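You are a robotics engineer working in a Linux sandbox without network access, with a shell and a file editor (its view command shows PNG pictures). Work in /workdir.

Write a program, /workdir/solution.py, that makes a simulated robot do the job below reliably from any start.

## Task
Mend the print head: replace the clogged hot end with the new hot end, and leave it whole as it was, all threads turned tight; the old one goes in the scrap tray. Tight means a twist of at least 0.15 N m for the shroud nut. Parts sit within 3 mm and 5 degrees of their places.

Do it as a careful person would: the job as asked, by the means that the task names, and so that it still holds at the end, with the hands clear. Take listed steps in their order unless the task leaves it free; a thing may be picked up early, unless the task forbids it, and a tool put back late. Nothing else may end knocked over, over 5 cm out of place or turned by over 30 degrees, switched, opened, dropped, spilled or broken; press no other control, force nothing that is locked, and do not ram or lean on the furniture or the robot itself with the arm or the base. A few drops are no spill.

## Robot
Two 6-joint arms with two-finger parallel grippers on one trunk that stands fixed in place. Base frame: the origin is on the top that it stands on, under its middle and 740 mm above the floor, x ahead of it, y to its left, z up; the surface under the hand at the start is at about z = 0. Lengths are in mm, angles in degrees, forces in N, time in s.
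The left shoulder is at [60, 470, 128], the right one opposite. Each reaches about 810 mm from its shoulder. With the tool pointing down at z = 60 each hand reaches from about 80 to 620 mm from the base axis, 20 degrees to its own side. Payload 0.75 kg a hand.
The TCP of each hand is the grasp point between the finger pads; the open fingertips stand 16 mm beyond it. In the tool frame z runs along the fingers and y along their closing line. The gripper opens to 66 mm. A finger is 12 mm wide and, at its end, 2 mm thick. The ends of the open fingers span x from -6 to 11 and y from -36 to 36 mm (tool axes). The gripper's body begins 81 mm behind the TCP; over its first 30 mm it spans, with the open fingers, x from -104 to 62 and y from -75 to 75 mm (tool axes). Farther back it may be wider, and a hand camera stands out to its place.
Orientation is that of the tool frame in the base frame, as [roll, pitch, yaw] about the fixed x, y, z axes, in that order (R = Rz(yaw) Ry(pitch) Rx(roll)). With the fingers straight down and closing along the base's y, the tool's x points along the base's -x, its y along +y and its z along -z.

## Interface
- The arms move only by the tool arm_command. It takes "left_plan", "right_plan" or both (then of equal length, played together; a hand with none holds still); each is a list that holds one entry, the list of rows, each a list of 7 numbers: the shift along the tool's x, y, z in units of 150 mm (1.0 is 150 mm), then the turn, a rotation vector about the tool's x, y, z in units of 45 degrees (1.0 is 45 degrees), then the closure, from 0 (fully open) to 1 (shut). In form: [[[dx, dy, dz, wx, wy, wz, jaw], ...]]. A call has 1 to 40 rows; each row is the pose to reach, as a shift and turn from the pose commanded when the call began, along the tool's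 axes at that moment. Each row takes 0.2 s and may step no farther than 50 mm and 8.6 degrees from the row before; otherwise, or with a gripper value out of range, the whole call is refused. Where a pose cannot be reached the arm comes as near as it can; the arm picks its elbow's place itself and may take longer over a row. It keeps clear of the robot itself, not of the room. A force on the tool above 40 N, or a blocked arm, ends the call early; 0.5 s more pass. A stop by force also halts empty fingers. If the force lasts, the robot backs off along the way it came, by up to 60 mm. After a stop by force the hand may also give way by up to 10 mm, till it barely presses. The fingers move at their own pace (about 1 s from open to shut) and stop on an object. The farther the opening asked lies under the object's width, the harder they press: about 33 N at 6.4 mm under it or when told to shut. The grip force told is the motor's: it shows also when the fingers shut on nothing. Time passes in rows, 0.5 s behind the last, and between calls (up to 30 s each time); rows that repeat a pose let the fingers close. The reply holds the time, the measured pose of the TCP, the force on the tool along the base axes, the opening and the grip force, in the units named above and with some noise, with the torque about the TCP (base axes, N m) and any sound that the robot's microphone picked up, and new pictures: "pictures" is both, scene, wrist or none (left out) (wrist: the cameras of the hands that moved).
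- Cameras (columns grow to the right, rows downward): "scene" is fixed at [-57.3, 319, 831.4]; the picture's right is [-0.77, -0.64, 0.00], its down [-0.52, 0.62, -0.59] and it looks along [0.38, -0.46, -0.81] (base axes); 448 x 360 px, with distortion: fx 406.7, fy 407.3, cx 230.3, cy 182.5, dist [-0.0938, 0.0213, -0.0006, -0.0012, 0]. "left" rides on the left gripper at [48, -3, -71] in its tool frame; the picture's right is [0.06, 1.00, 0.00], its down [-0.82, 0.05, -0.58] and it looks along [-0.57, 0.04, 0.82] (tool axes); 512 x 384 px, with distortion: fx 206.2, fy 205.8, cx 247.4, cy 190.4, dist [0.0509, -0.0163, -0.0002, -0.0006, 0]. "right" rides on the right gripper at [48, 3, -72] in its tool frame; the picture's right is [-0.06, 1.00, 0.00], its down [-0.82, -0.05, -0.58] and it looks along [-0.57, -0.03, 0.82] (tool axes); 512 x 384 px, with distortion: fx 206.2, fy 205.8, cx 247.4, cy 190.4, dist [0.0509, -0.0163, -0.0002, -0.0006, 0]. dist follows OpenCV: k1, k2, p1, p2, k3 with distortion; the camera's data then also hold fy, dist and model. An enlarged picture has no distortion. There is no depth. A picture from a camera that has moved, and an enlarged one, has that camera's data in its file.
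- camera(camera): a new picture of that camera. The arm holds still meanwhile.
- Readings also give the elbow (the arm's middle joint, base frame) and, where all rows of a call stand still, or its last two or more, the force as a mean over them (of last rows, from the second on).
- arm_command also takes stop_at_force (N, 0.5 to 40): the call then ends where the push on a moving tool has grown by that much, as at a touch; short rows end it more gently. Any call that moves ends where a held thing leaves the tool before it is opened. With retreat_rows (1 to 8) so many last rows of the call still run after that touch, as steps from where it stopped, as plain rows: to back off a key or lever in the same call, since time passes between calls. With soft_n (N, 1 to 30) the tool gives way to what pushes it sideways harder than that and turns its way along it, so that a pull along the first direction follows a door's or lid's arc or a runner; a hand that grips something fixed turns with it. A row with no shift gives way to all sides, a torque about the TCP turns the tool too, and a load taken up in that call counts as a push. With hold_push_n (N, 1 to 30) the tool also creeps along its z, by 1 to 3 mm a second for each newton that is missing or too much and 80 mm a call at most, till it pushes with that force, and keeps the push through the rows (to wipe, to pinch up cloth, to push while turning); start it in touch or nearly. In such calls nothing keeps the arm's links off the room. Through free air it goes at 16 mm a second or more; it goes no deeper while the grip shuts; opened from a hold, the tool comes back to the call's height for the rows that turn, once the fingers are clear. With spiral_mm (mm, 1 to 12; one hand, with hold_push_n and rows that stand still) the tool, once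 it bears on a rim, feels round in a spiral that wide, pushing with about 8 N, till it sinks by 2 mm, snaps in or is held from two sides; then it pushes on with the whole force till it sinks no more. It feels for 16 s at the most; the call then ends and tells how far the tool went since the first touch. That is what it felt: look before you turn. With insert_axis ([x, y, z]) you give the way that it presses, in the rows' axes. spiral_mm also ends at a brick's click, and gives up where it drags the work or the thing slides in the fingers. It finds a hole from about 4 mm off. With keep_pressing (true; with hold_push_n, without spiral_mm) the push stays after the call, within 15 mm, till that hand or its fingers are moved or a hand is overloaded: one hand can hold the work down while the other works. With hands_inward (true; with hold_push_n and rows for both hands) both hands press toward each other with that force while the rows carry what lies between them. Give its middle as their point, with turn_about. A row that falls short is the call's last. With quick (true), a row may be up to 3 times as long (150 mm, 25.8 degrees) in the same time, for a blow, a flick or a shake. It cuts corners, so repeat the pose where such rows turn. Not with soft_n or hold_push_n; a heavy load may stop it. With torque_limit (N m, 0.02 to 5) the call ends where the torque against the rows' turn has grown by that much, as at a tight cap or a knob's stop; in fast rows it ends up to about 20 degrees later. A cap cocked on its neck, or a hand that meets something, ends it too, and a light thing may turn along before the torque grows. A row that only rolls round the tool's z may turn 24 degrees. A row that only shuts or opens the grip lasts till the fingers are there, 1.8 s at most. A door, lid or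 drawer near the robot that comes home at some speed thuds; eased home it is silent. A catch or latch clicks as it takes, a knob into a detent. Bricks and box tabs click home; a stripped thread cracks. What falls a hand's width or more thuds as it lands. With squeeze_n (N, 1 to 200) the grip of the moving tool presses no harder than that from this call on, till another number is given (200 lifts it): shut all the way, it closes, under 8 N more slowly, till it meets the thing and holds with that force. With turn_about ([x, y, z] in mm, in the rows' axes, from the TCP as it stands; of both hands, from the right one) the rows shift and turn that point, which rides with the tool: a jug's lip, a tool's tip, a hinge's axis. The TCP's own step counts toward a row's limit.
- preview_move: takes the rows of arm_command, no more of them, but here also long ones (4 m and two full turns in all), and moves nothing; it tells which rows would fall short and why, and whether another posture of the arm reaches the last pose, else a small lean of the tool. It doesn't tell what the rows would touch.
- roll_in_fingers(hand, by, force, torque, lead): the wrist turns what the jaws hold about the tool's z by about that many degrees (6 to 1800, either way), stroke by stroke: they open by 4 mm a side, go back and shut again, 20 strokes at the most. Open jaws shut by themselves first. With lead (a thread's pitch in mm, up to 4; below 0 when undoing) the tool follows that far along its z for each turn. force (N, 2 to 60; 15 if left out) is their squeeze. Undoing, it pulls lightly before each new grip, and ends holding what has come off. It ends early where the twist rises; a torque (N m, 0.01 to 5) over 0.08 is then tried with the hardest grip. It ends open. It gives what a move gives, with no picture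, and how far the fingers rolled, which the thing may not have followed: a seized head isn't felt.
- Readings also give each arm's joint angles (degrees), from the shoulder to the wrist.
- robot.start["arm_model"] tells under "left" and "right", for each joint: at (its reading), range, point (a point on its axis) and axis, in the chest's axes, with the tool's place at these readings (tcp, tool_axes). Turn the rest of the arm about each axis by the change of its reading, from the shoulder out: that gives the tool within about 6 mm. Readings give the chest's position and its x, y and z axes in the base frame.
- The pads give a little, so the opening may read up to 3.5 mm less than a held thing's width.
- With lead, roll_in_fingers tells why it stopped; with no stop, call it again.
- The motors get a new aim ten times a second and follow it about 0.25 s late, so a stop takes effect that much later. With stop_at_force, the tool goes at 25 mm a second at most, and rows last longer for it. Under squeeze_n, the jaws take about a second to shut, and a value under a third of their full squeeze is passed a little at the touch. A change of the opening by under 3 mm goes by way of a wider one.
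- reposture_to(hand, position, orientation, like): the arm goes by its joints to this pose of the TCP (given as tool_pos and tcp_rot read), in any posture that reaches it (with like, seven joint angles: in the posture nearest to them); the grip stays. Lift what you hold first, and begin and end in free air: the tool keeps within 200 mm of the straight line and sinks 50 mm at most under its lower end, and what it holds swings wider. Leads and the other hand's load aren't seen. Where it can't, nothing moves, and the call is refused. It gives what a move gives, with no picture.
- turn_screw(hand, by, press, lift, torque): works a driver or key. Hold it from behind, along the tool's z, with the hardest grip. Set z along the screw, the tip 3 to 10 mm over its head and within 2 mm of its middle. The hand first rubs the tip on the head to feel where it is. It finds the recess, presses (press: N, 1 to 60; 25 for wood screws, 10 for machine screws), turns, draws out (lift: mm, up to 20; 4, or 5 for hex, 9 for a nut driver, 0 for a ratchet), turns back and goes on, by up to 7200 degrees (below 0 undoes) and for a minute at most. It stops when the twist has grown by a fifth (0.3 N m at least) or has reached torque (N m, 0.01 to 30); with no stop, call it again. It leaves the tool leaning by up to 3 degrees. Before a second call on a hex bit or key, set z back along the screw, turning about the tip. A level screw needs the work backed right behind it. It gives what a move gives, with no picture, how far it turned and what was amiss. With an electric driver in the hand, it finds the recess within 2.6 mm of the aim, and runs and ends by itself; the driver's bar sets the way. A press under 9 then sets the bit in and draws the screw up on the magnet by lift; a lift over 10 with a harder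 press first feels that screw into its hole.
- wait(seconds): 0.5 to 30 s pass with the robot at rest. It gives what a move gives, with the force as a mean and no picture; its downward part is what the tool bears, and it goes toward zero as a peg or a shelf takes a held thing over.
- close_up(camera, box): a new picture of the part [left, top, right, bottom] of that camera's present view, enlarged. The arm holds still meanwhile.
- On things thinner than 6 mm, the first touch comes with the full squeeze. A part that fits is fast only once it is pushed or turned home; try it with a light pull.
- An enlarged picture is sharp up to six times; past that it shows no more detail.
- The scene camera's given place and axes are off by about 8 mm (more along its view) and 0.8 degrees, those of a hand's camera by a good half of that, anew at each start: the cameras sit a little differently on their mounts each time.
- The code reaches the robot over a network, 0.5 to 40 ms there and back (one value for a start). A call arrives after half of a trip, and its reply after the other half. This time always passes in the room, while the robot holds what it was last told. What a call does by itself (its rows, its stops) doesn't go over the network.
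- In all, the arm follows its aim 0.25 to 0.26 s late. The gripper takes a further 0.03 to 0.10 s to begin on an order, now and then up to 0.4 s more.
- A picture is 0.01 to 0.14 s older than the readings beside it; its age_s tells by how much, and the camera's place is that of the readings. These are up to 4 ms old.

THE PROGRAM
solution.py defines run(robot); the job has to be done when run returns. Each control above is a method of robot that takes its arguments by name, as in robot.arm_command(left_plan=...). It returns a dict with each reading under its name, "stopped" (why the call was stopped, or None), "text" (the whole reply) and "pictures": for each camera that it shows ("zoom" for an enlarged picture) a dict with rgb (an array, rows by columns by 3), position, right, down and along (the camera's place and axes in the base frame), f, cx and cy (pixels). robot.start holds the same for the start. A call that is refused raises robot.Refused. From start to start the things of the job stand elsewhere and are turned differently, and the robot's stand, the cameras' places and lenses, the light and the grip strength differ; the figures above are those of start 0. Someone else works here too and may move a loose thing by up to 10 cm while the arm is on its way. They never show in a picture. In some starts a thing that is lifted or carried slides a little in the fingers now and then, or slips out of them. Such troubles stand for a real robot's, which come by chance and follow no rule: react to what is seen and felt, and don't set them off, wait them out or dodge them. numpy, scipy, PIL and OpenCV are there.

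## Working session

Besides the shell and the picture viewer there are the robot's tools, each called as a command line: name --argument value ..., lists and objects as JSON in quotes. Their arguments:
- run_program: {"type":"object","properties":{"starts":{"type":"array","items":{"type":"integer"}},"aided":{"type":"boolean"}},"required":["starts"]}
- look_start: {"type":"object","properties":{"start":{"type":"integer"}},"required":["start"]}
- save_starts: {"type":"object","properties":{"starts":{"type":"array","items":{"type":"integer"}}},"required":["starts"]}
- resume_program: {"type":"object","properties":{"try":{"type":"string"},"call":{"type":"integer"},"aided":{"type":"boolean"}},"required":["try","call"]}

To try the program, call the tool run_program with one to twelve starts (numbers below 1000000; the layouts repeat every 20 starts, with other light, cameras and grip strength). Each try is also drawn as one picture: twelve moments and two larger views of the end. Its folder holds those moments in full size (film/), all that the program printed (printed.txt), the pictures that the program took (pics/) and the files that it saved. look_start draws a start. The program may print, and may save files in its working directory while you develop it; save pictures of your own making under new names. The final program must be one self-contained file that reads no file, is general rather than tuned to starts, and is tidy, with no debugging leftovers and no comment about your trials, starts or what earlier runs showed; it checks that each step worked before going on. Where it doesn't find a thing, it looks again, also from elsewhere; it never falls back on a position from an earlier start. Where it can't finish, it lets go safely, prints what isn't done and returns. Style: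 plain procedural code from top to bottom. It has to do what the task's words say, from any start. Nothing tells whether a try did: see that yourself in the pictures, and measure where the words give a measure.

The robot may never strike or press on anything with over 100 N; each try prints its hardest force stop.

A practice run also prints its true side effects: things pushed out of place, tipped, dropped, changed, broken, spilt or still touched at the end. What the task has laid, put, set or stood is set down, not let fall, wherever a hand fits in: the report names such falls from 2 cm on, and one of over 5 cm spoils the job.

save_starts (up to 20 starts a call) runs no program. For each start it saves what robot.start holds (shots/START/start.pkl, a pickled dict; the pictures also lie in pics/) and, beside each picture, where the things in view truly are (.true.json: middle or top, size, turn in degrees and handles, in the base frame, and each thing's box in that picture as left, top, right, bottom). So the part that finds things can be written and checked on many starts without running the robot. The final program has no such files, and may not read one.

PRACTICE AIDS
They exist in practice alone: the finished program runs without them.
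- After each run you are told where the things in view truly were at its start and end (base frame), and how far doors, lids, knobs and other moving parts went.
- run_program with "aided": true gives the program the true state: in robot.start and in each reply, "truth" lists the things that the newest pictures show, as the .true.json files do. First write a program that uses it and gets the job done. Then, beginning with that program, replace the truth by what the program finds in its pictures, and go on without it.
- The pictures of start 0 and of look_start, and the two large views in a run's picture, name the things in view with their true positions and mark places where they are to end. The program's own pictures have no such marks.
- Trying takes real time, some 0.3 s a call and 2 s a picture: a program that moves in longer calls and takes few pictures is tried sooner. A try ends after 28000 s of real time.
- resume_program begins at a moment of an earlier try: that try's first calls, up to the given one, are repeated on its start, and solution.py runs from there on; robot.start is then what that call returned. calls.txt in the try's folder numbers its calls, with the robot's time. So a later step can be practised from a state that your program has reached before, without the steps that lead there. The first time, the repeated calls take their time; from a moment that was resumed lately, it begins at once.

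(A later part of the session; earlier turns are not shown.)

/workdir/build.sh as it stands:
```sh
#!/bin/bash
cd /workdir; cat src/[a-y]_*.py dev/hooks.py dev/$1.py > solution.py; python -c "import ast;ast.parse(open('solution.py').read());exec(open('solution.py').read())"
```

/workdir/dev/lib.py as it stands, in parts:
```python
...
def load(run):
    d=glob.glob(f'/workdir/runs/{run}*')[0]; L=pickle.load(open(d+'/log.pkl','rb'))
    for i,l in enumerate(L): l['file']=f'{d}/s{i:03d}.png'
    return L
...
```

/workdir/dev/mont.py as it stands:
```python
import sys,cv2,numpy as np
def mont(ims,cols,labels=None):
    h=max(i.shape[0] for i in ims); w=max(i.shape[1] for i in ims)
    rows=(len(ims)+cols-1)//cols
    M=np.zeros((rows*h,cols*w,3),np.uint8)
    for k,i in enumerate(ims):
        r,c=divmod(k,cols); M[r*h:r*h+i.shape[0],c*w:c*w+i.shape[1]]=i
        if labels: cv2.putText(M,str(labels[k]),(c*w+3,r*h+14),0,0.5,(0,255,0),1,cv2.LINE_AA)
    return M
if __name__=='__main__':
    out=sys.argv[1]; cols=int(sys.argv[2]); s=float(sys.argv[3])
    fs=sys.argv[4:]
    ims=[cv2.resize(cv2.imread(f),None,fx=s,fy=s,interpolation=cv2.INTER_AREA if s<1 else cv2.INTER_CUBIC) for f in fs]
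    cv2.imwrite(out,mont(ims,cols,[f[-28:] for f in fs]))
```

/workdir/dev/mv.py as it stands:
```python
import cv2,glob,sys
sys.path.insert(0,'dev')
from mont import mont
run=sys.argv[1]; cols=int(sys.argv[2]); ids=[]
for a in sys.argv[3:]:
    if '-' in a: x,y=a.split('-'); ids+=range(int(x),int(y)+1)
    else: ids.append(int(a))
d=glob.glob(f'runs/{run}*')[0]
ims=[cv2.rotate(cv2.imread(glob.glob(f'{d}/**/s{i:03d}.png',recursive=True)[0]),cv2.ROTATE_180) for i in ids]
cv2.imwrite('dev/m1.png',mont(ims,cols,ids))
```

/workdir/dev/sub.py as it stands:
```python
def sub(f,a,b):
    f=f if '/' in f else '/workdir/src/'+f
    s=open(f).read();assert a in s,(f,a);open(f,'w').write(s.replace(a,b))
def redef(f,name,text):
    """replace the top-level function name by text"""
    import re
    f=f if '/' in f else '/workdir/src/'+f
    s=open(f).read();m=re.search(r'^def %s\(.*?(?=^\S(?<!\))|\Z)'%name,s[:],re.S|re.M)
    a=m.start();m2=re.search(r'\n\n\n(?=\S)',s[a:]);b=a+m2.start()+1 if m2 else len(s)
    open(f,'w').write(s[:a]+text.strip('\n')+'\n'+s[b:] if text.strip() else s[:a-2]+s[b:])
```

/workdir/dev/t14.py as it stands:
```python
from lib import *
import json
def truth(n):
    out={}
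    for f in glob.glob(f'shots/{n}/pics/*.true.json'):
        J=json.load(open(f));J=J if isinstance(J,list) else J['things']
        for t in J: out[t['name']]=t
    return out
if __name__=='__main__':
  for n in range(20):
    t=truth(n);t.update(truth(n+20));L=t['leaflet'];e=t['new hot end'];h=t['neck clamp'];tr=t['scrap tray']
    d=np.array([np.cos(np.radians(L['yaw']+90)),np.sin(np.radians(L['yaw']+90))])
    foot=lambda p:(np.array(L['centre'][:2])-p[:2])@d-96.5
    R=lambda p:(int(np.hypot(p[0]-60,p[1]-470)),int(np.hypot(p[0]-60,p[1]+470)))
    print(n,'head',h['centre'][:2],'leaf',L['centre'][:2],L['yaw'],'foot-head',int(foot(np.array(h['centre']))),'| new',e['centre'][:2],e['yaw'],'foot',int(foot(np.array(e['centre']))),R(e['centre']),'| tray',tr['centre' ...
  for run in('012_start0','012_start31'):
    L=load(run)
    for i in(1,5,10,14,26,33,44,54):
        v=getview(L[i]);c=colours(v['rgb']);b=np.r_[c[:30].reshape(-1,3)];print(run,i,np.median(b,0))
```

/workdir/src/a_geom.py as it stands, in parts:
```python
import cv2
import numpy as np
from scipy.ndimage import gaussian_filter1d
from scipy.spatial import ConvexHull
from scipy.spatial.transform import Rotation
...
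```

View /workdir/dev/m1.png

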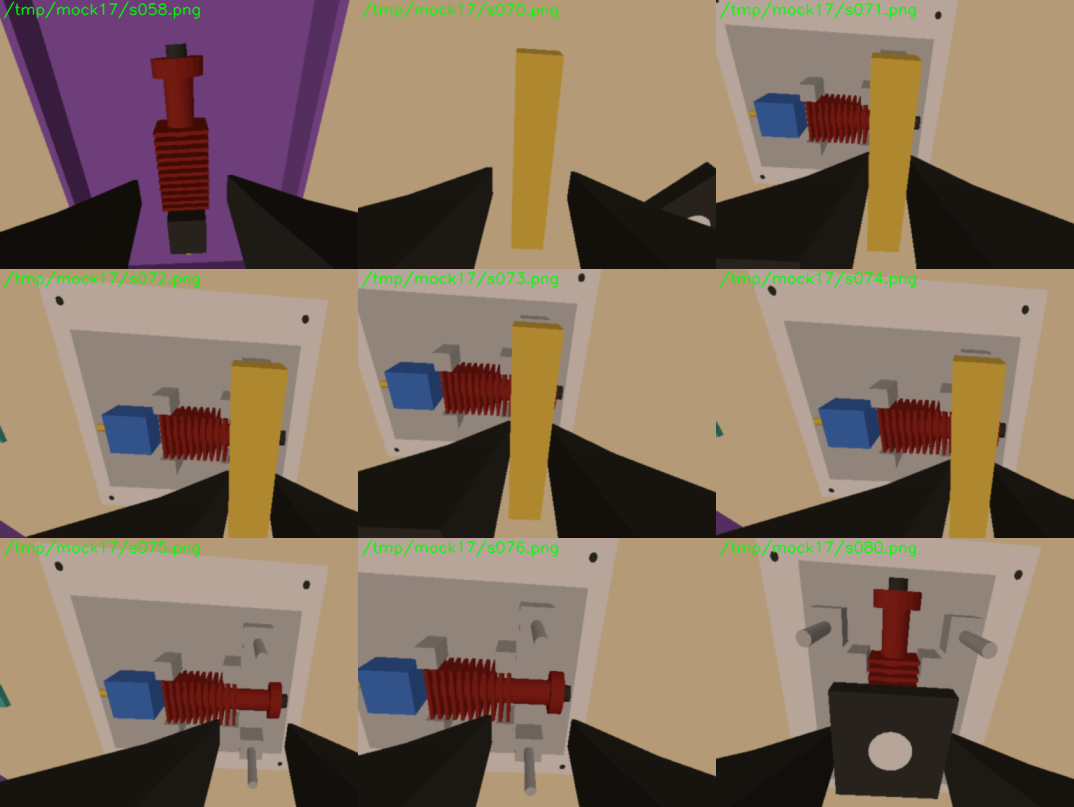

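```bash
cd /workdir && python - <<'EOF'
import pickle,numpy as np
L=pickle.load(open('/tmp/mock17/log.pkl','rb'))
for i in (69,70,71,73,76): print(i,np.linalg.det(L[i]['job']['things']['clamp']['at'])-1)
import sys;sys.path.insert(0,'dev')
from sub import *
redef('a_geom.py','inv','')
sub('a_geom.py','import numpy as np\n','import numpy as np\nfrom numpy.linalg import inv\n')
EOF
head -30 src/a_geom.py; ./build.sh x6 && (cd dev; (timeout 500 python mock.py 5 > /tmp/m0.txt 2>&1 &); timeout 500 python mock.py 17 > /tmp/m17.txt 2>&1; sleep 15; cat /tmp/m0.txt /tmp/m17.txt)
```

```text
69 3.168051108692893e-05
70 0.00028516073402595765
71 0.002569536365176539
73 0.028632497999690365
76 0.36415404717205524
import cv2
import numpy as np
from numpy.linalg import inv
from scipy.ndimage import gaussian_filter1d
from scipy.spatial import ConvexHull
from scipy.spatial.transform import Rotation


# ---------------------------------------------------------------- poses (4 x 4, mm and degrees)

def pose(shift=(0, 0, 0), turn=(0, 0, 0)):
    T = np.eye(4)
    T[:3, :3] = cv2.Rodrigues(np.radians(np.array(turn, float)))[0]
    T[:3, 3] = shift
    return T


def raised(T, height):
    return pose((0, 0, height)) @ T


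def apply(T, points):
    return np.asarray(points, float) @ T[:3, :3].T + T[:3, 3]


def turn_of(T):
    return Rotation.from_matrix(T[:3, :3]).as_rotvec(degrees=True)


def yaw_of(T):
mock 5 t 465 calls 190 {'left nut': 5.0, 'right nut': 5.0, 'shroud': 0.0, 'fan': 0.0, 'clamp': 0.0, 'clogged hot end': 271.8, 'new hot end': 0.0} in tray [ 0.22 -0.09  3.9 ] {'left nut': 5, 'right nut': 5}
mock 17 t 474 calls 196 {'left nut': 5.0, 'right nut': 5.0, 'shroud': 0.0, 'fan': 0.0, 'clamp': 0.0, 'clogged hot end': 237.4, 'new hot end': 0.0} in tray [-0.11  0.15  3.9 ] {'left nut': 5, 'right nut': 5}
```

run_program --starts '[0,5,12,18]' --aided true

```text
start 0: the program ran to its end; ended at 819 s after 473 calls; force stops 0; side effects: ph nut1 is still touched; picture: runs/014_start0/film.png
truly, at the start (base frame, mm): new hot end middle [399.0, -24.0, 11.0], turned 178.0 degrees; neck clamp middle [307.0, 60.0, 43.0], turned -90.0 degrees; cooling fan middle [279.0, 60.0, 46.0], turned -90.0 degrees; fan shroud middle [282.0, 60.0, 46.0], turned -90.0 degrees; shroud nut middle [307.0, 89.0, 62.0], turned -90.0 degrees; shroud nut middle [307.0, 31.0, 62.0], turned -90.0 degrees; clogged hot end middle [275.0, 60.0, 29.0], turned -90.0 degrees; scrap top [252.0, -220.0, 4.0], turned -117.0 degrees; scrap tray middle [252.0, -220.0, 12.0], turned -117.0 degrees; leaflet middle [566.0, 5.0, 133.0], turned -94.0 degrees
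truly, at the end (base frame, mm): new hot end middle [275.0, 60.0, 29.0], turned -90.0 degrees; neck clamp middle [307.0, 60.0, 43.0], turned -90.0 degrees; cooling fan middle [279.0, 60.0, 46.0], turned -90.0 degrees; fan shroud middle [283.0, 60.0, 46.0], turned -90.0 degrees; shroud nut middle [160.0, 69.0, 7.0], turned 101.0 degrees; shroud nut middle [308.0, 89.0, 97.0], turned -13.0 degrees; clogged hot end middle [248.0, -219.0, 15.0], turned -119.0 degrees; scrap top [252.0, -220.0, 4.0], turned -117.0 degrees; scrap tray middle [252.0, -220.0, 12.0], turned -117.0 degrees; leaflet middle [566.0, 5.0, 133.0], turned -94.0 degrees
Trying again: the left arm stopped: stopped in row 9 (left hand): the held thing left the tool; the commanded pose is now the measured one.
Trying again: the left nut has been moved.
Trying again: the new hot end has been moved.
Trying again: the new hot end doesn't go in.
Trying again: the left nut doesn't go in.
Trying again: the left nut isn't in the fingers as it was.
Trying again: the left nut isn't in the fingers as it was.
Trying again: the left nut isn't in the fingers as it was.
Trying again: the left nut isn't in the fingers as it was.
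^^^^^^^^^^^^^
  File "solution.py", line 952, in look_in_hand
    raise Setback("the %s isn't in the fingers as it was" % part["name"])
<run_path>.Setback: the left nut isn't in the fingers as it was

start 5: the program ran to its end; ended at 479 s after 241 calls; force stops 0; side effects: ph clogged was dropped, not set down; picture: runs/014_start5/film.png
truly, at the start (base frame, mm): new hot end middle [195.0, -86.0, 11.0], turned -82.0 degrees; neck clamp middle [207.0, 60.0, 43.0], turned -90.0 degrees; cooling fan middle [179.0, 60.0, 46.0], turned -90.0 degrees; fan shroud middle [182.0, 60.0, 46.0], turned -90.0 degrees; shroud nut middle [207.0, 89.0, 62.0], turned -90.0 degrees; shroud nut middle [207.0, 31.0, 62.0], turned -90.0 degrees; clogged hot end middle [175.0, 60.0, 29.0], turned -90.0 degrees; scrap top [30.0, -167.0, 4.0], turned 147.0 degrees; leaflet middle [400.0, 5.0, 133.0], turned -94.0 degrees; scrap tray middle [30.0, -167.0, 12.0], turned 147.0 degrees
truly, at the end (base frame, mm): new hot end middle [195.0, -86.0, 11.0], turned -82.0 degrees; neck clamp middle [135.0, 316.0, 8.0], turned -91.0 degrees; cooling fan middle [190.0, 253.0, 5.0], turned -90.0 degrees; fan shroud middle [103.0, 211.0, 9.0], turned -90.0 degrees; shroud nut middle [238.0, 191.0, 7.0], turned -12.0 degrees; shroud nut middle [177.0, 164.0, 7.0], turned -14.0 degrees; clogged hot end middle [60.0, -143.0, 23.0], turned 70.0 degrees; scrap top [30.0, -167.0, 4.0], turned 147.0 degrees; leaflet middle [400.0, 5.0, 133.0], turned -94.0 degrees; scrap tray middle [30.0, -167.0, 12.0], turned 147.0 degrees
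Trying again: the tray isn't where it was.
Trying again: the clogged hot end isn't in the fingers as it was.
Trying again: the clogged hot end has been moved.
Trying again: the clogged hot end isn't where it was.
n call
           ~~~~~~~~~~~~^^
Refused: the rows must be a list of 1 to 40 entries

start 12: the program ran to its end; ended at 752 s after 421 calls; force stops 0; side effects: none; picture: runs/014_start12/film.png
truly, at the start (base frame, mm): new hot end middle [289.0, -122.0, 11.0], turned 87.0 degrees; neck clamp middle [357.0, 10.0, 43.0], turned -90.0 degrees; cooling fan middle [329.0, 10.0, 46.0], turned -90.0 degrees; fan shroud middle [332.0, 10.0, 46.0], turned -90.0 degrees; shroud nut middle [357.0, 39.0, 62.0], turned -90.0 degrees; shroud nut middle [357.0, -19.0, 62.0], turned -90.0 degrees; clogged hot end middle [325.0, 10.0, 29.0], turned -90.0 degrees; scrap top [352.0, -297.0, 4.0], turned -91.0 degrees; scrap tray middle [352.0, -297.0, 12.0], turned -91.0 degrees; leaflet middle [576.0, 39.0, 133.0], turned -101.0 degrees
truly, at the end (base frame, mm): new hot end middle [325.0, 10.0, 29.0], turned -90.0 degrees; neck clamp middle [357.0, 10.0, 43.0], turned -90.0 degrees; cooling fan middle [329.0, 10.0, 46.0], turned -90.0 degrees; fan shroud middle [333.0, 9.0, 46.0], turned -90.0 degrees; shroud nut middle [357.0, 39.0, 67.0], turned -1.0 degrees; shroud nut middle [357.0, -19.0, 67.0], turned 119.0 degrees; clogged hot end middle [345.0, -296.0, 15.0], turned -92.0 degrees; scrap top [352.0, -297.0, 4.0], turned -91.0 degrees; leaflet middle [576.0, 39.0, 133.0], turned -101.0 degrees; scrap tray middle [352.0, -297.0, 12.0], turned -91.0 degrees
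Trying again: the new hot end isn't seated.
Trying again: the right nut isn't seated.

start 18: the program ran to its end; ended at 272 s after 145 calls; force stops 0; side effects: none; picture: runs/014_start18/film.png
truly, at the start (base frame, mm): new hot end middle [48.0, -104.0, 11.0], turned 173.0 degrees; neck clamp middle [257.0, 10.0, 43.0], turned -90.0 degrees; cooling fan middle [229.0, 10.0, 46.0], turned -90.0 degrees; fan shroud middle [232.0, 10.0, 46.0], turned -90.0 degrees; shroud nut middle [257.0, 39.0, 62.0], turned -90.0 degrees; shroud nut middle [257.0, -19.0, 62.0], turned -90.0 degrees; clogged hot end middle [225.0, 10.0, 29.0], turned -90.0 degrees; scrap top [310.0, -160.0, 4.0], turned -33.0 degrees; scrap tray middle [310.0, -160.0, 12.0], turned -33.0 degrees; leaflet middle [547.0, 0.0, 133.0], turned -90.0 degrees
truly, at the end (base frame, mm): new hot end middle [48.0, -104.0, 11.0], turned 173.0 degrees; neck clamp middle [257.0, 10.0, 43.0], turned -90.0 degrees; cooling fan middle [229.0, 10.0, 46.0], turned -90.0 degrees; fan shroud middle [232.0, 10.0, 46.0], turned -90.0 degrees; shroud nut middle [257.0, 39.0, 62.0], turned -90.0 degrees; shroud nut middle [257.0, -19.0, 65.0], turned -104.0 degrees; clogged hot end middle [225.0, 10.0, 29.0], turned -90.0 degrees; scrap top [310.0, -160.0, 4.0], turned -33.0 degrees; scrap tray middle [310.0, -160.0, 12.0], turned -33.0 degrees; leaflet middle [547.0, 0.0, 133.0], turned -90.0 degrees
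Trying again: the right arm stopped: stopped in row 6 (right hand): the held thing left the tool; the commanded pose is now the measured one.
Trying again: the right nut is nowhere to be seen.
Trying again: the left camera can't make out the print head.
Trying again: the left camera can't make out the print head.
Trying again: the left camera can't make out the print head.
Trying again: the left camera can't make out the print head.
Trying again: the left camera can't make out the print head.
^^^^^^^^
  File "solution.py", line 728, in sight_head
    raise Setback("the %s camera can't make out the print head" % arm["name"])
<run_path>.Setback: the left camera can't make out the print head
```

```bash
cd /workdir; cut -c1-175 runs/014_start18/notes.txt | head -75
```

```text
[2 4s] move l [208.6 370.4 202.8] [-1.  -1.1 -0. ] err [-1.4  0.4  2.8] 
[3 4s] calibrate_camera True 0.62 1.0 [ 36.3  -0.5 -62.6] [-28.2 -26.7  83.4]
[5 7s] move r [ 207.5 -369.9  202. ] [ 0.6 -0.7  0.1] err [-2.5  0.1  2. ] 
[6 7s] calibrate_camera True 0.96 [ 50.5  -3.1 -77.9] [-26.7 -28.5  90.5]
[7 9s] move l [209.7 370.2 200. ] [-0.5 -0.3 -0.1] err [-0.3  0.2 -0. ] 
[8 11s] move r [ 208.8 -370.4  200.7] [ 0.6 -0.2  0.1] err [-1.2 -0.4  0.7] 
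[10 11s] measure #3 head(None) o0.83 0.89 o0.85 -> [-0.4  1.2  2.2] [ 0.3  0.6 -0.2]
[11 18s] move l [245.3  10.1 172.9] [-0.1 -0.3 -0. ] err [-1.6  1.4  2.9] 
[13 18s] measure #5 head(None) o0.64 0.86 o0.89 -> [ 1.9  0.5 -3.5] [-1.  -3.6  5.4]
[13 18s] find head [255.2   1.4   0. ] [0.  0.  5.2] bias [array([-1.21,  1.95, -3.78,  3.01,  3.99, -0.98]), array([0., 0., 0., 0., 0., 0.])]
[14 22s] move l [185.9  44.8 147.5] [ 0.3 -0.4 -0.1] err [ 0.4 -0.2 -2.5] 
[16 22s] measure #7 head(table) o0.79 0.83 0.83 0.3 0.17 0.18 0.36 0.28 0.25 -> [-1.8  0.   1.7] [-0.2  0.1  0.2]
[17 29s] move l [209.7 371.4 200.5] [-1.1 -0.9  0. ] err [-0.3  1.4  0.5] 
[18 33s] move r [186.1 -55.9 152. ] [-0.  -0.6 -0.1] err [ 0.6 -0.9  2. ] 
[20 33s] measure #9 head(table) o0.53 0.82 0.82 0.29 0.3 0.18 0.38 0.17 0.3 -> [ 1.7 -1.6 -1.2] [ 0.6  3.3 -6.1]
[21 40s] move l [209.  371.6 198.6] [-0.5 -0.3  0. ] err [-1.   1.6 -1.4] 
[22 44s] move r [ 208.4 -369.   202.1] [ 0.6 -0.4  0.2] err [-1.6  1.   2.1] 
[24 44s] measure #11 tray(None) o0.92 0.79 0.79 o0.94 -> [-0.7  0.9 -2.5] [0.1 0.8 2.4]
[25 47s] move r [ 274.2 -165.8  170.4] [ 0.2 -0.2 -0.2] err [-1.  -0.8  0.4] 
[27 47s] measure #13 tray(None) o0.95 0.8 0.8 o0.98 -> [ 0.5  0.6 -3.8] [1.1 0.8 0.1]
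[27 47s] find tray [ 311.6 -174.8    0. ] [ -0.   -0.  -27.5] bias [array([-0.69,  2.34, -4.04,  2.9 ,  4.06, -0.61]), array([ 0.69, -1.65,  2.05, -4.24, -0.34, -4.62])]
[28 50s] move l [209.1 371.6 199. ] [-0.6 -0.2  0. ] err [-0.9  1.6 -1. ] 
[29 54s] move r [ 211.1 -369.1  200.6] [ 0.9 -0.2  0. ] err [1.1 0.9 0.6] 
[31 54s] measure #15 new hot end(None) o0.78 0.93 o0.85 -> [-0.8 -0.7 -1.4] [-0.3  0.3 -2.4]
[33 63s] move r [ 176.8 -140.5  170.4] [ -1.    0.  179.8] err [ 1.8 -1.9  0.4] 
[35 63s] measure #17 new hot end(None) o0.84 0.88 o0.90 -> [ 0.3 -1.3 -0.8] [-1.4  0.3 -0.1]
[35 63s] find new hot end [  53.3 -136.1    0. ] [ -0.    0.  -92.5] bias [array([-0.69,  2.34, -4.04,  2.9 ,  4.06, -0.61]), array([ 1.49, -1.87,  1.6 , -5.66,  0.2 , -3.56])
[35 63s] CHECKPOINT right nut table
[37 71s] move r [258.8 -27.7 128. ] [ 0.  -0.2 27.8] err [ 0.3 -0.6  2.5] 
[38 71s] measure #18 head(table) 0.83 0.83 0.3 0.19 0.19 0.31 0.22 0.2 -> [ 2.9 -5.9  7.3] [-1.3 -2.  -0.2]
[39 71s] measure #19 right nut(head) 0.5 0.48 0.95 o0.89 -> [-0.7  0.1  1.2] [ 0.   0.1 22.5]
[40 76s] move r [258.7 -27.2  94.3] [-0.5  0.2 50.1] err [ 1.  -0.  -1.9] 
[41 76s] measure #20 head(table) 0.9 -> [-0.4 -0.5  0.4] [-0.1  0.4  0. ]
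[42 76s] measure #21 right nut(head) 0.91 o0.91 -> [ 0.1  0.  -0.1] [-0.1 -0.3  0. ]
[43 77s] move r [258.5 -27.3  92.5] [-0.4 -0.1 50.2] err [ 0.9 -0.2 -3.7] 
[44 79s] move r [258.1 -27.2  92.7] [-0.3 -0.  50.1] err [ 0.4 -0.1 -3.4] 
[45 80s] move r [258.  -27.9  94.3] [-0.2 -0.1 50.1] err [ 0.3 -0.8 -1.8] 
[46 81s] move r [257.9 -26.3  97.5] [ 0.2 -0.4 50.4] err [0.2 0.8 1.3] 
[48 84s] settle err [0.7 0.5 1.6] [ 0.2 -0.2 -0. ]
[49 86s] move r [257.2 -27.6  75.8] [ 0.1 -0.1 50.4] err [-0.5 -0.5 -0.8] 
[49 86s] settle err [-0.5 -0.6 -0.8] [-0.1  0.1  0.1]
[50 89s] roll 178 q6 -157.0 [256.8 -27.7  76.5] [   0.1   -0.2 -132.2] F[-1.7, -3.5, 0.8] T[0.06, -0.11, -0.01] op 21.1 ff 17.8
[51 92s] roll -315 q6 157.4 [258.  -26.8  77.6] [  0.3  -0.1 -86.8] F[-0.5, 1.5, 0.0] T[-0.04, 0.03, 0.0] op 33.0 ff 0.1
[53 95s] move r [258.7 -28.4  76.6] [  0.   -0.1 -86.8] err [ 0.8 -0.2 -0.4] 
[53 95s] settle err [ 0.8 -0.2 -0.4] [-0.1 -0.1 -0. ]
[54 100s] roll 315 q6 -156.9 [256.9 -27.9  77.1] [   0.1   -0.1 -132.4] F[0.1, 2.2, 0.2] T[-0.06, 0.05, -0.03] op 21.1 ff 17.9
[55 103s] roll -315 q6 157.3 [258.  -27.2  78.7] [  0.2  -0.2 -86.6] F[-0.1, 1.3, 0.4] T[-0.06, 0.01, 0.0] op 33.0 ff 0.0
[57 106s] move r [257.9 -28.   77.4] [  0.2  -0.1 -86.6] err [-0.   0.3 -0.3] 
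[57 106s] settle err [ 0.   0.3 -0.3] [ 0.  -0.2  0. ]
[58 110s] roll 314 q6 -157.1 [257.1 -27.5  78.1] [   0.2    0.  -132.2] F[0.3, 1.0, -0.6] T[0.07, 0.08, -0.02] op 21.1 ff 17.6
[59 114s] roll -315 q6 157.2 [258.3 -27.8  78.4] [  0.2  -0.1 -86.7] F[-0.3, 0.0, -1.0] T[0.11, -0.08, -0.05] op 33.0 ff 0.1
[59 114s] settle err [0.4 0.5 0. ] [ 0.1 -0.2  0. ]
[60 118s] roll 315 q6 -156.8 [257.2 -27.6  78.8] [   0.2    0.1 -132.5] F[-0.9, -0.3, 4.2] T[0.02, 0.02, 0.01] op 20.8 ff 17.6
[61 121s] roll -315 q6 157.3 [258.5 -27.7  78.9] [  0.4  -0.1 -86.8] F[0.5, 1.4, -0.9] T[-0.01, 0.02, 0.0] op 33.0 ff 0.1
[62 122s] settle err [ 0.3  0.2 -0.1] [ 0.1 -0.2 -0.2]
[63 126s] roll 315 q6 -156.8 [257.1 -27.6  79.7] [   0.3    0.1 -132.5] F[-0.6, -1.5, 0.4] T[0.19, -0.07, -0.03] op 20.8 ff 17.8
[64 128s] move r [256.6 -28.1  84.2] [  -0.1   -0.3 -132.3] err [-0.5 -0.5 -2. ] F[1.7, 3.7, 3.4] T[-0.24, 0.09, 0.02] op 20.8 ff 18.0
[65 130s] STOP arm_command stopped in row 6 (right hand): the held thing left the tool; the commanded pose is now the measured one | clock: 129.8; left_tool_pos: [211.3, 379.7
[65 130s] !! move the right arm stopped: stopped in row 6 (right hand): the held thing left the tool; the commanded pose is now the measured one
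[65 130s] !! pick_up the right arm stopped: stopped in row 6 (right hand): the held thing left the tool; the commanded pose is now the measured one
[67 132s] move r [256.8 -27.5 110.2] [  -0.3   -0.7 -132.5] err [ 0.2 -0.6 -4.8] F[-0.7, 0.5, -0.1] T[0.04, -0.06, 0.01] op 11.9 ff 0.1
[69 142s] move r [258.1 -25.7 163.4] [-0.4  0.4  0. ] err [ 0.1  0.5 -6.6] 
[72 142s] measure #24 right nut(None) o0.00 o0.35 0.3 0.31 0.28 0.3 o0.40 -> NONE
[72 142s] measure #24 right nut(None) 0.27 0.27 0.3 0.3 o0.37 -> NONE
[72 142s] measure #24 right nut(None) 0.29 0.29 0.27 0.27 o0.38 -> NONE
[73 148s] move r [257.9 -25.4 167.5] [-0.3  0.3 90. ] err [-0.1  0.7 -2.5] 
[76 148s] measure #27 right nut(None) o0.00 o0.36 0.38 0.39 0.49 0.41 o0.42 -> NONE
[76 148s] measure #27 right nut(None) 0.41 0.41 0.38 0.49 o0.46 -> NONE
[76 148s] measure #27 right nut(None) 0.44 0.49 0.41 0.39 o0.42 -> NONE
[77 154s] move r [258.3 -26.8 163.2] [  0.3   1.  179.7] err [ 0.3 -0.7 -6.8] 
[81 157s] move l [209.6 370.7 200.5] [-0.8 -0.3  0. ] err [-0.4  0.7  0.5] 
[83 165s] move r [ 209.  -368.4  198.8] [ 0.6 -0.2  0.4] err [-1.   1.6 -1.2] 
[86 165s] measure #33 right nut(None) o0.00 o0.00 o0.30 o0.64 0.46 0.47 0.47 0.47 o0.64 -> NONE
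[86 165s] measure #33 right nut(None) 0.47 0.47 0.47 0.47 o0.64 -> NONE
[86 165s] measure #33 right nut(None) 0.47 0.47 0.47 0.47 o0.64 -> NONE
```

```bash
cd /workdir && grep -v 'settle\|roll ' runs/014_start5/notes.txt | cut -c1-165 | sed -n '/CHECKPOINT shroud table/,$p' | head -120
```

```text
[131 280s] CHECKPOINT shroud table
[133 291s] move l [179.   48.  107.1] [   0.1    0.5 -178. ] err [-0.3  0.6 -0.9] 
[134 291s] measure #30 head(table) 0.87 -> [-1.8  0.3 -2.7] [-0.3  0.5  0.1]
[135 291s] measure #31 shroud(head) 0.87 o0.94 -> [ 0.1 -0.1  0.1] [ 0.1 -0.8 -0. ]
[136 293s] move l [180.2  47.3  79.8] [   1.4    0.7 -178.2] err [ 0.9 -0.  -1.2] 
[137 293s] measure #32 head(table) 0.83 0.83 0.33 0.18 0.19 0.34 0.22 0.22 -> [-0.1 -0.6 -0.3] [-0.   0.  -0.1]
[138 293s] measure #33 shroud(head) 0.9 o0.95 -> [ 0.1  0.1 -0.1] [0.  0.1 0. ]
[140 299s] move l [179.5  47.6  56.5] [   1.1    0.8 -178. ] err [ 0.1  0.3 -1.4] 
[142 303s] move l [179.4  47.4  83.5] [   1.3    0.9 -178.1] err [-0.1  0.1 -1.7] F[0.7, -1.1, -0.7] T[-0.07, -0.06, -0.03] op 51.1 ff 18.6
[142 303s] pick_up === left shroud on left [ 3.4  0.  18.8] [179.7   0.1   0. ]
[143 307s] move l [ 98.1 195.3  48.5] [   0.7    0.3 -178.1] err [ 1.6  0.4 -0.2] 
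[144 307s] measure #34 shroud(left) 0.96 o0.90 -> [ 0.1 -0.  -0.3] [-0.2  0.2 -0.2]
[145 309s] move l [ 96.7 195.3  27.7] [   1.1    0.9 -177.9] err [ 0.3  0.5 -1.3] 
[146 311s] move l [ 97.5 193.3  20.5] [   1.3   -0.2 -177.6] err [ 1.1 -1.5  4.5] F[-1.5, 2.6, 12.7] T[0.24, 0.13, 0.11] op 51.1 ff 19.1
[148 314s] move l [ 98.6 191.8  53. ] [   1.7   -1.2 -178.2] err [ 0.9 -0.3  1.2] 
[149 314s] measure #35 shroud(table) 0.89 o0.94 -> [-0.3  0.7  3.1] [-0.  -0.8  0.1]
[149 314s] lay_aside === left shroud on table [100.5 194.    0. ] [-0.  -0.   2.3]
[149 314s] CHECKPOINT fan table
[150 317s] move l [172.4  48.6 110. ] [   0.1    0.4 -178.2] err [-1.9  1.4  1.1] 
[151 317s] measure #36 head(table) 0.91 -> [-0.1  0.2 -4. ] [-0.1  0.8 -0.3]
[152 317s] measure #37 fan(head) 0.98 o0.91 -> [ 0.  -0.1  0.1] [0.  0.2 0. ]
[153 320s] move l [174.2  47.3  76.2] [  -0.2    0.2 -178.1] err [-0.1  0.2 -0.9] 
[154 320s] measure #38 head(table) 0.88 -> [ 0.1 -0.8 -0.5] [-0.1  0.2 -0. ]
[155 320s] measure #39 fan(head) 0.97 o0.91 -> [-0.  -0.1 -0.1] [ 0.1 -0.1  0. ]
[158 325s] move l [174.2  48.2  57. ] [  -0.1    0.6 -178.1] err [-0.   1.1 -2. ] 
[159 326s] move l [174.5  48.4  57.9] [   0.     0.8 -178.1] err [ 0.3  1.4 -1.1] 
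[163 332s] move l [174.9  47.5  76.1] [   0.4    0.8 -177.9] err [ 0.1  0.7 -2.1] F[0.0, -1.0, -1.1] T[0.06, 0.08, 0.03] op 39.0 ff 18.5
[163 332s] pick_up === left fan on left [ 2.9 -0.3 17.3] [179.9   0.1   0.4]
[164 336s] move l [186.8 239.   48. ] [   0.9   -0.  -178.1] err [-0.2 -0.6  0.8] 
[165 336s] measure #40 fan(left) 0.97 o0.79 -> [ 0.3 -0.3 -0.4] [-0.3 -0.1  0. ]
[166 339s] move l [185.6 240.4  28.6] [   0.4    0.6 -177.8] err [-1.1  0.5  0.9] 
[167 340s] move l [186.8 238.3  19.1] [   0.7   -0.2 -177.7] err [ 0.1 -1.5  4.5] F[-3.7, 5.0, 13.9] T[0.02, 0.13, -0.03] op 39.0 ff 18.1
[169 344s] move l [186.6 232.7  53.1] [   1.4   -2.4 -177.5] err [-0.2 -1.3  1.6] 
[170 344s] measure #41 fan(table) 0.9 o0.86 -> [-0.7  0.8  4.1] [ 0.2  0.  -0. ]
[170 344s] lay_aside === left fan on table [189.5 238.9   0. ] [0.  0.  2.2]
[170 344s] CHECKPOINT clamp table
[171 349s] move l [204.9  46.6 107.5] [  0.1   0.1 -88.1] err [-1.   1.8  0.4] 
[172 349s] measure #42 head(table) 0.89 -> [ 0.8 -1.1 -5.2] [-0.2 -0.5  0. ]
[173 349s] measure #43 clamp(head) 0.91 o0.95 -> [0.1 0.4 0.2] [ 1.   0.7 -0.3]
[174 351s] move l [206.9  44.9  76.7] [  0.7   1.3 -88.5] err [ 0.8 -0.1 -0.5] 
[175 351s] measure #44 head(table) 0.89 -> [ 0.4 -0.3 -0.8] [ 0.  -0.1  0.1]
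[176 351s] measure #45 clamp(head) 0.93 o0.95 -> [ 0.1 -0.1  0.4] [ 0.9 -0.3 -0. ]
[177 353s] move l [206.   44.2  57.2] [  1.5   1.8 -88.7] err [-0.2 -0.4 -0.5] 
[179 358s] move l [205.8  45.3  98.1] [  1.6   2.5 -88.7] err [-0.2  0.9 -3. ] F[0.8, -2.0, -1.4] T[0.1, 0.05, 0.03] op 13.1 ff 18.9
[179 358s] pick_up === left clamp on left [ 3.7  0.2 21.6] [127.4 127.    0.2]
[180 363s] move l [130.1 296.3  51.3] [  0.4  -0.6 -88.7] err [ 0.2  0.1 -0.3] 
[181 363s] measure #46 clamp(left) 0.87 o0.94 -> [-0.4 -1.2 -1.3] [-1.1  2.1  0.2]
[182 365s] move l [130.  296.9  32.1] [  3.1  -0.9 -88.8] err [ 0.3 -0.2 -0.8] 
[183 367s] move l [131.2 294.4  23.6] [  2.4  -1.6 -88.5] err [ 1.5 -2.7  3.7] F[-1.7, 5.3, 16.7] T[0.14, 0.18, -0.01] op 13.2 ff 19.7
[185 370s] move l [130.5 294.1  55.2] [  2.2  -1.7 -89. ] err [-0.4 -0.3  1.2] 
[186 370s] measure #47 clamp(table) 0.95 o0.94 -> [-0.3  2.3  6. ] [ 0.4 -0.1 -0.3]
[186 370s] lay_aside === left clamp on table [131.2 298.9   0. ] [ 0.  -0.   1.5]
[186 370s] CHECKPOINT clogged hot end tray
[187 375s] move l [206.1 369.8 199.5] [-1.2  0.2 -0.5] err [-3.9 -0.2 -0.5] 
[189 383s] move r [177.   47.1  88.8] [   0.8   -0.9 -178.1] err [ 1.7 -0.1 -3.2] 
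[190 383s] measure #48 head(table) 0.91 -> [1.3 3.3 7.3] [-0.  -0.4  0.1]
[191 383s] measure #49 clogged hot end(head) 0.9 o0.55 -> [ 0.1 -0.   0. ] [ 0.1  0.1 -0. ]
[192 385s] move r [177.7  47.2  63.3] [   0.5   -0.7 -178.1] err [ 2.3 -0.  -2.7] 
[193 385s] measure #50 head(table) 0.89 -> [ 0.5 -0.2  0.6] [-0.1 -0.   0.1]
[194 385s] measure #51 clogged hot end(head) 0.89 o0.52 -> [-0.1 -0.  -0.1] [-0.   0.1 -0.1]
[195 387s] move r [175.5  47.6  63.1] [  -0.1   -0.4 -178.3] err [ 0.2  0.4 -2.9] 
[196 388s] move r [176.   46.7  63.3] [   0.    -0.9 -178.3] err [ 0.7 -0.6 -2.6] 
[197 390s] move r [176.   48.1  64.6] [   0.1   -0.2 -178.3] err [ 0.7  0.9 -1.4] 
[199 393s] move r [176.2  48.1  40.8] [  -0.1   -0.4 -178.3] err [ 0.8  0.9 -1.2] 
[203 398s] move r [176.1  47.1  38.9] [   0.1   -0.2 -178.2] err [ 0.8 -0.1 -3.1] 
[204 400s] move r [175.5  47.5  41.6] [  -0.2   -0.2 -178.3] err [ 0.1  0.3 -0.4] 
[206 403s] move r [176.1  47.5  72.1] [   0.1   -0.9 -178.3] err [ 0.4  0.9 -2.2] F[1.6, 8.2, 0.3] T[-0.16, 0.03, 0.04] op 21.2 ff 19.6
[206 403s] pick_up === right clogged hot end on right [ 2.2 -0.8 23.2] [-179.5    0.3   -0.1]
[207 409s] move r [  26.5 -190.    96.6] [   1.1   -0.5 -121.3] err [ 1.3 -1.2 -0.6] 
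[208 409s] measure #52 tray(table) 0.16 0.3 o0.78 -> NONE
[210 409s] measure #54 tray(table) o0.79 0.99 o0.93 -> [  2.3  -0.  -17.4] [-0.2  1.1 -0.9]
[211 412s] move r [  57.1 -174.6   99.8] [   1.3    0.1 -122. ] err [-0.1  0.6  2.6] 
[212 412s] measure #55 tray(table) 0.6 0.59 o0.57 -> NONE
[213 412s] !! scrap the tray isn't where it was
[214 414s] move r [  58.7 -175.4  116.4] [   2.2    0.3 -122. ] err [ 1.6 -0.8  1.4] F[0.8, 1.4, 0.8] T[-0.12, 0.05, -0.02] op 21.2 ff 18.9
[215 419s] move r [ 172.7 -174.1  171. ] [   0.4    0.8 -180. ] err [-2.3 -1.1  1. ] 
[217 419s] measure #58 tray(None) o0.51 0.78 0.78 o0.52 -> [-1.9 -0.6 -1.2] [-0.3 -0.9  0.1]
[217 419s] find tray [  20.9 -197.2    0. ] [ -0.   -0.  -31.6] bias [array([-2.07,  2.66, -2.44,  3.71,  2.7 , -2.61]), array([ 0.38, -6.52,  6.16,  2.52, -3.23, -3
[218 425s] move r [  21.4 -200.8   96.9] [   0.6   -0.5 -121.8] err [ 1.2 -1.4 -0.4] 
[219 425s] measure #59 tray(table) 0.28 0.85 o0.62 -> [17.4  8.5 -1.3] [ 0.2 -0.4 -0.2]
[220 427s] move r [  40.3 -202.5   56.6] [   1.    -0.7 -122. ] err [ 1.6 -1.2 -0.6] 
[220 427s] !! scrap the clogged hot end isn't in the fingers as it was
[221 430s] move r [  40.5 -202.9  117.2] [   1.7    0.1 -122.2] err [ 0.2 -0.4  2.2] F[-0.1, -0.7, 1.1] T[-0.11, -0.07, 0.0] op 65.9 ff 0.0
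[222 434s] move r [ 172.1 -202.1  170.6] [   0.2    0.6 -179.8] err [-2.9 -1.9  0.6] 
[224 434s] measure #61 clogged hot end(None) o0.42 0.29 0.66 0.76 0.77 o0.80 -> [  2.1 -11.3  14.9] [ -1.2 -11.6 -15.9]
[224 434s] find clogged hot end [  41.3 -196.     0. ] [-0.   0.  72.3] bias [array([-2.07,  2.66, -2.44,  3.71,  2.7 , -2.61]), array([ 0.89,  1.62,  1.15,  1.8 ,  
[228 458s] move r [  43.  -199.    73.4] [   0.8   -0.3 -107.7] err [ 2.4 -0.5 -0.6] 
[229 458s] measure #62 clogged hot end(table) 0.04 0.03 0.02 0.03 o0.01 -> NONE
[231 458s] measure #64 clogged hot end(table) o0.60 0.61 0.62 0.47 0.74 o0.53 -> [ -5.5  -3.2 -13.7] [-3.3 -1.3  1.8]
[231 458s] !! pick_up the clogged hot end has been moved
[232 462s] move r [  44.5 -198.9  117.2] [  -1.4    2.3 -107.8] err [1.5 0.  2.2] F[-0.5, 1.2, -0.1] T[-0.03, -0.03, 0.0] op 65.9 ff 0.0
[236 477s] move r [ 225.3 -198.4  126.6] [  -0.2    3.4 -103.2] err [158.5 -10.6  52.6] 
[237 477s] measure #65 clogged hot end(table) 0.03 0.03 0.02 0.03 o0.00 -> NONE
[240 477s] !! pick_up the clogged hot end isn't where it was
[240 477s] Traceback (most recent call last):
  File "solution.py", line 1158, in run
    try: fn(Spy(robot))
         ~~^^^^^^^^^^^^
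  File "solution.py", line 1212, in run
    ck(job,n+' '+g);persist(job,bring,T[n],g)
                    ~~~~~~~^^^^^^^^^^^^^^^^^^
  File "solution.py", line 1092, in persist
    return step(job, *arguments)
  File "solution.py", line 1059, in bring
    find(job, thing)
    ~~~~^^^^^^^^^^^^
  File "solution.py", line 1172, in g
    try: r=f(*a,**k)
           ~^^^^^^^^
  File "solution.py", line 868, in find
    if thing["at"][:3, 3].any() and look_closely():
                                    ~~~~~~~~~~~~^^
  File "solution.py", line 858, in look_closely
    return look_from(arm, lookouts(job, arm, thing)[0])
  File "solution.py", line 862, in look_from
    travel(job, arm, T, FULL_OPENING)
    ~~~~~~^^^^^^^^^^^^^^^^^^^^^^^^^^^
  File "solution.py", line 823, in travel
    go_over(job, arm, target, gap)
    ~~~~~~~^^^^^^^^^^^^^^^^^^^^^^^
```

```bash
cd /workdir && python dev/mv.py 014_start5 3 52-55 58-59 && python -c "
import cv2;i=cv2.imread('dev/m1.png');cv2.imwrite('dev/m1.png',cv2.resize(i,None,fx=.75,fy=.75,interpolation=cv2.INTER_AREA))"
```

```text
(no output)
```

View /workdir/dev/m1.png

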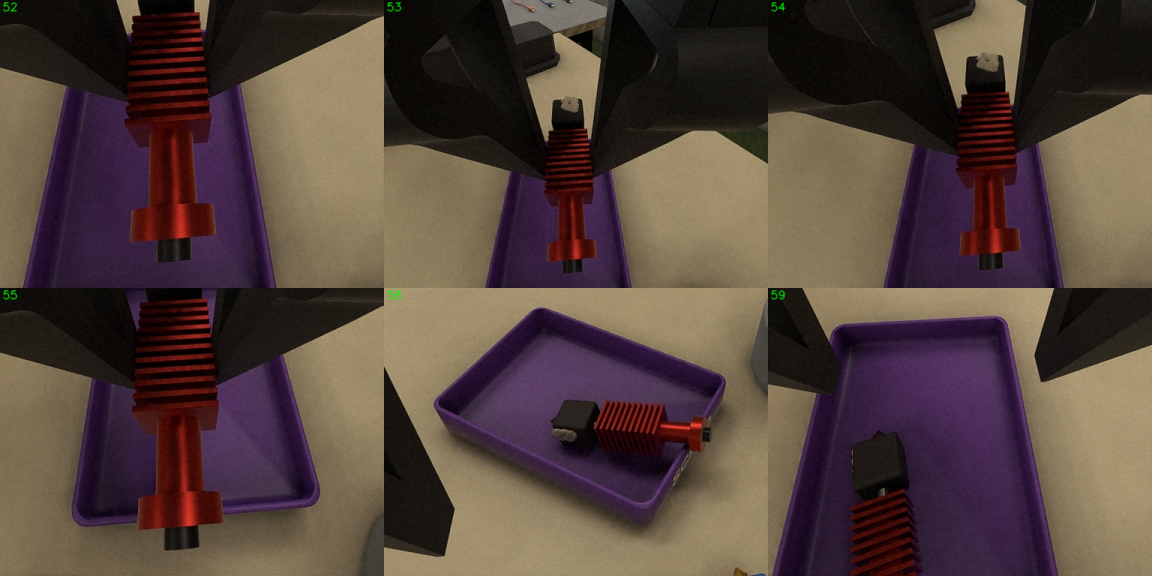

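```bash
cd /workdir && grep -v 'settle' runs/014_start0/notes.txt | cut -c1-170 | grep -B7 -A5 '!! pick_up' | head -70
```

```text
[117 276s] move l [161.2  74.4 113.3] [ -0.   -0.6 146.3] err [ 0.4 -0.2 -1.7] F[0.9, -3.9, 0.2] T[0.17, 0.08, 0.0] op 12.0 ff 0.1
[119 286s] move l [174.6  74.5 167.6] [0.2 0.4 0.1] err [-0.4 -0.1 -2.4] 
[121 286s] measure #29 left nut(None) o0.52 0.94 o0.85 -> [ 1.9 -1.5  1.7] [-0.3  1.5 12.4]
[121 286s] find left nut [294.4 175.5   0. ] [ 0.  -0.   1.3] bias [array([ 1.01, -1.49,  3.3 , -2.42, -4.07,  1.45]), array([-0.39,  4.35, -7.67, -0.16,  5.65, -0.46])]
[122 289s] move l [292.5 175.9  70.7] [-0.1  0.6  1.3] err [-2.6  0.4  0.2] 
[123 289s] measure #30 left nut(table) 0.0 0.0 0.0 0.0 o0.00 -> NONE
[125 289s] measure #32 left nut(table) o0.78 0.86 o0.91 -> [-2.   2.2 -4.9] [ 0.7 -1.4 -5.2]
[125 289s] !! pick_up the left nut has been moved
[126 292s] move l [291.4 175.6 113.7] [-1.   2.4  1.2] err [-1.1 -0.3 -1.3] F[0.8, -2.0, -1.0] T[-0.03, -0.02, 0.01] op 66.0 ff 0.1
[126 292s] CHECKPOINT shroud table
[128 301s] move l [281.3  69.4 106.4] [  0.6  -0.4 179.2] err [-0.6  2.6 -1.6] 
[129 301s] measure #33 head(table) 0.88 -> [ 0.2  0.7 -0.5] [-0.6  0.4 -0.4]
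[130 301s] measure #34 shroud(head) 0.83 0.83 0.83 0.83 o0.94 -> [ 0.1  0.  -0. ] [ 0.1 -1.  -0. ]
--
[257 513s] move r [175.4 -44.2  60.2] [ -0.3  -0.5 131.8] err [ 0.8 -0.7 -0.6] 
[258 513s] measure #65 new hot end(table) 0.96 o0.91 -> [ 0.8 -1.   6.6] [ 0.1 -0.1 -0. ]
[258 513s] lay_aside === right new hot end on table [175.8 -45.5   0. ] [ -0.    0.  -48.3]
[259 520s] move r [ 208.4 -368.4  201.7] [ 1.5 -0.5  0.5] err [-1.6  1.6  1.7] 
[261 530s] move l [175.1 -43.9  76.4] [ -0.3  -0.  131.9] err [ 1.  -0.2  2.4] 
[262 530s] measure #66 new hot end(table) 0.05 0.18 0.52 0.52 o0.86 -> NONE
[264 530s] measure #68 new hot end(table) o0.89 0.87 o0.88 -> [ 1.2 -0.6  0.4] [-0.1  0.1  0.1]
[264 530s] !! pick_up the new hot end has been moved
[265 533s] move l [175.4 -42.9 111.6] [ -0.5  -0.6 131.9] err [ 0.4  1.  -3.4] F[-0.3, 1.8, -1.4] T[-0.11, -0.06, -0.03] op 66.0 ff 0.1
[266 535s] move l [172.1 -65.5  77. ] [ -0.4  -0.3 131.9] err [-0.8 -0.1  3. ] 
[267 535s] measure #69 new hot end(table) 0.97 o0.92 -> [0.9 0.1 0.2] [0.4 0.  0. ]
[268 538s] move l [173.4 -64.4  46.7] [  0.1  -0.5 131.8] err [ 0.1  1.9 -1.2] 
[269 538s] measure #70 new hot end(table) 0.97 o0.90 -> [-0.7  0.2  0.1] [ 0.1 -0.1 -0. ]
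```

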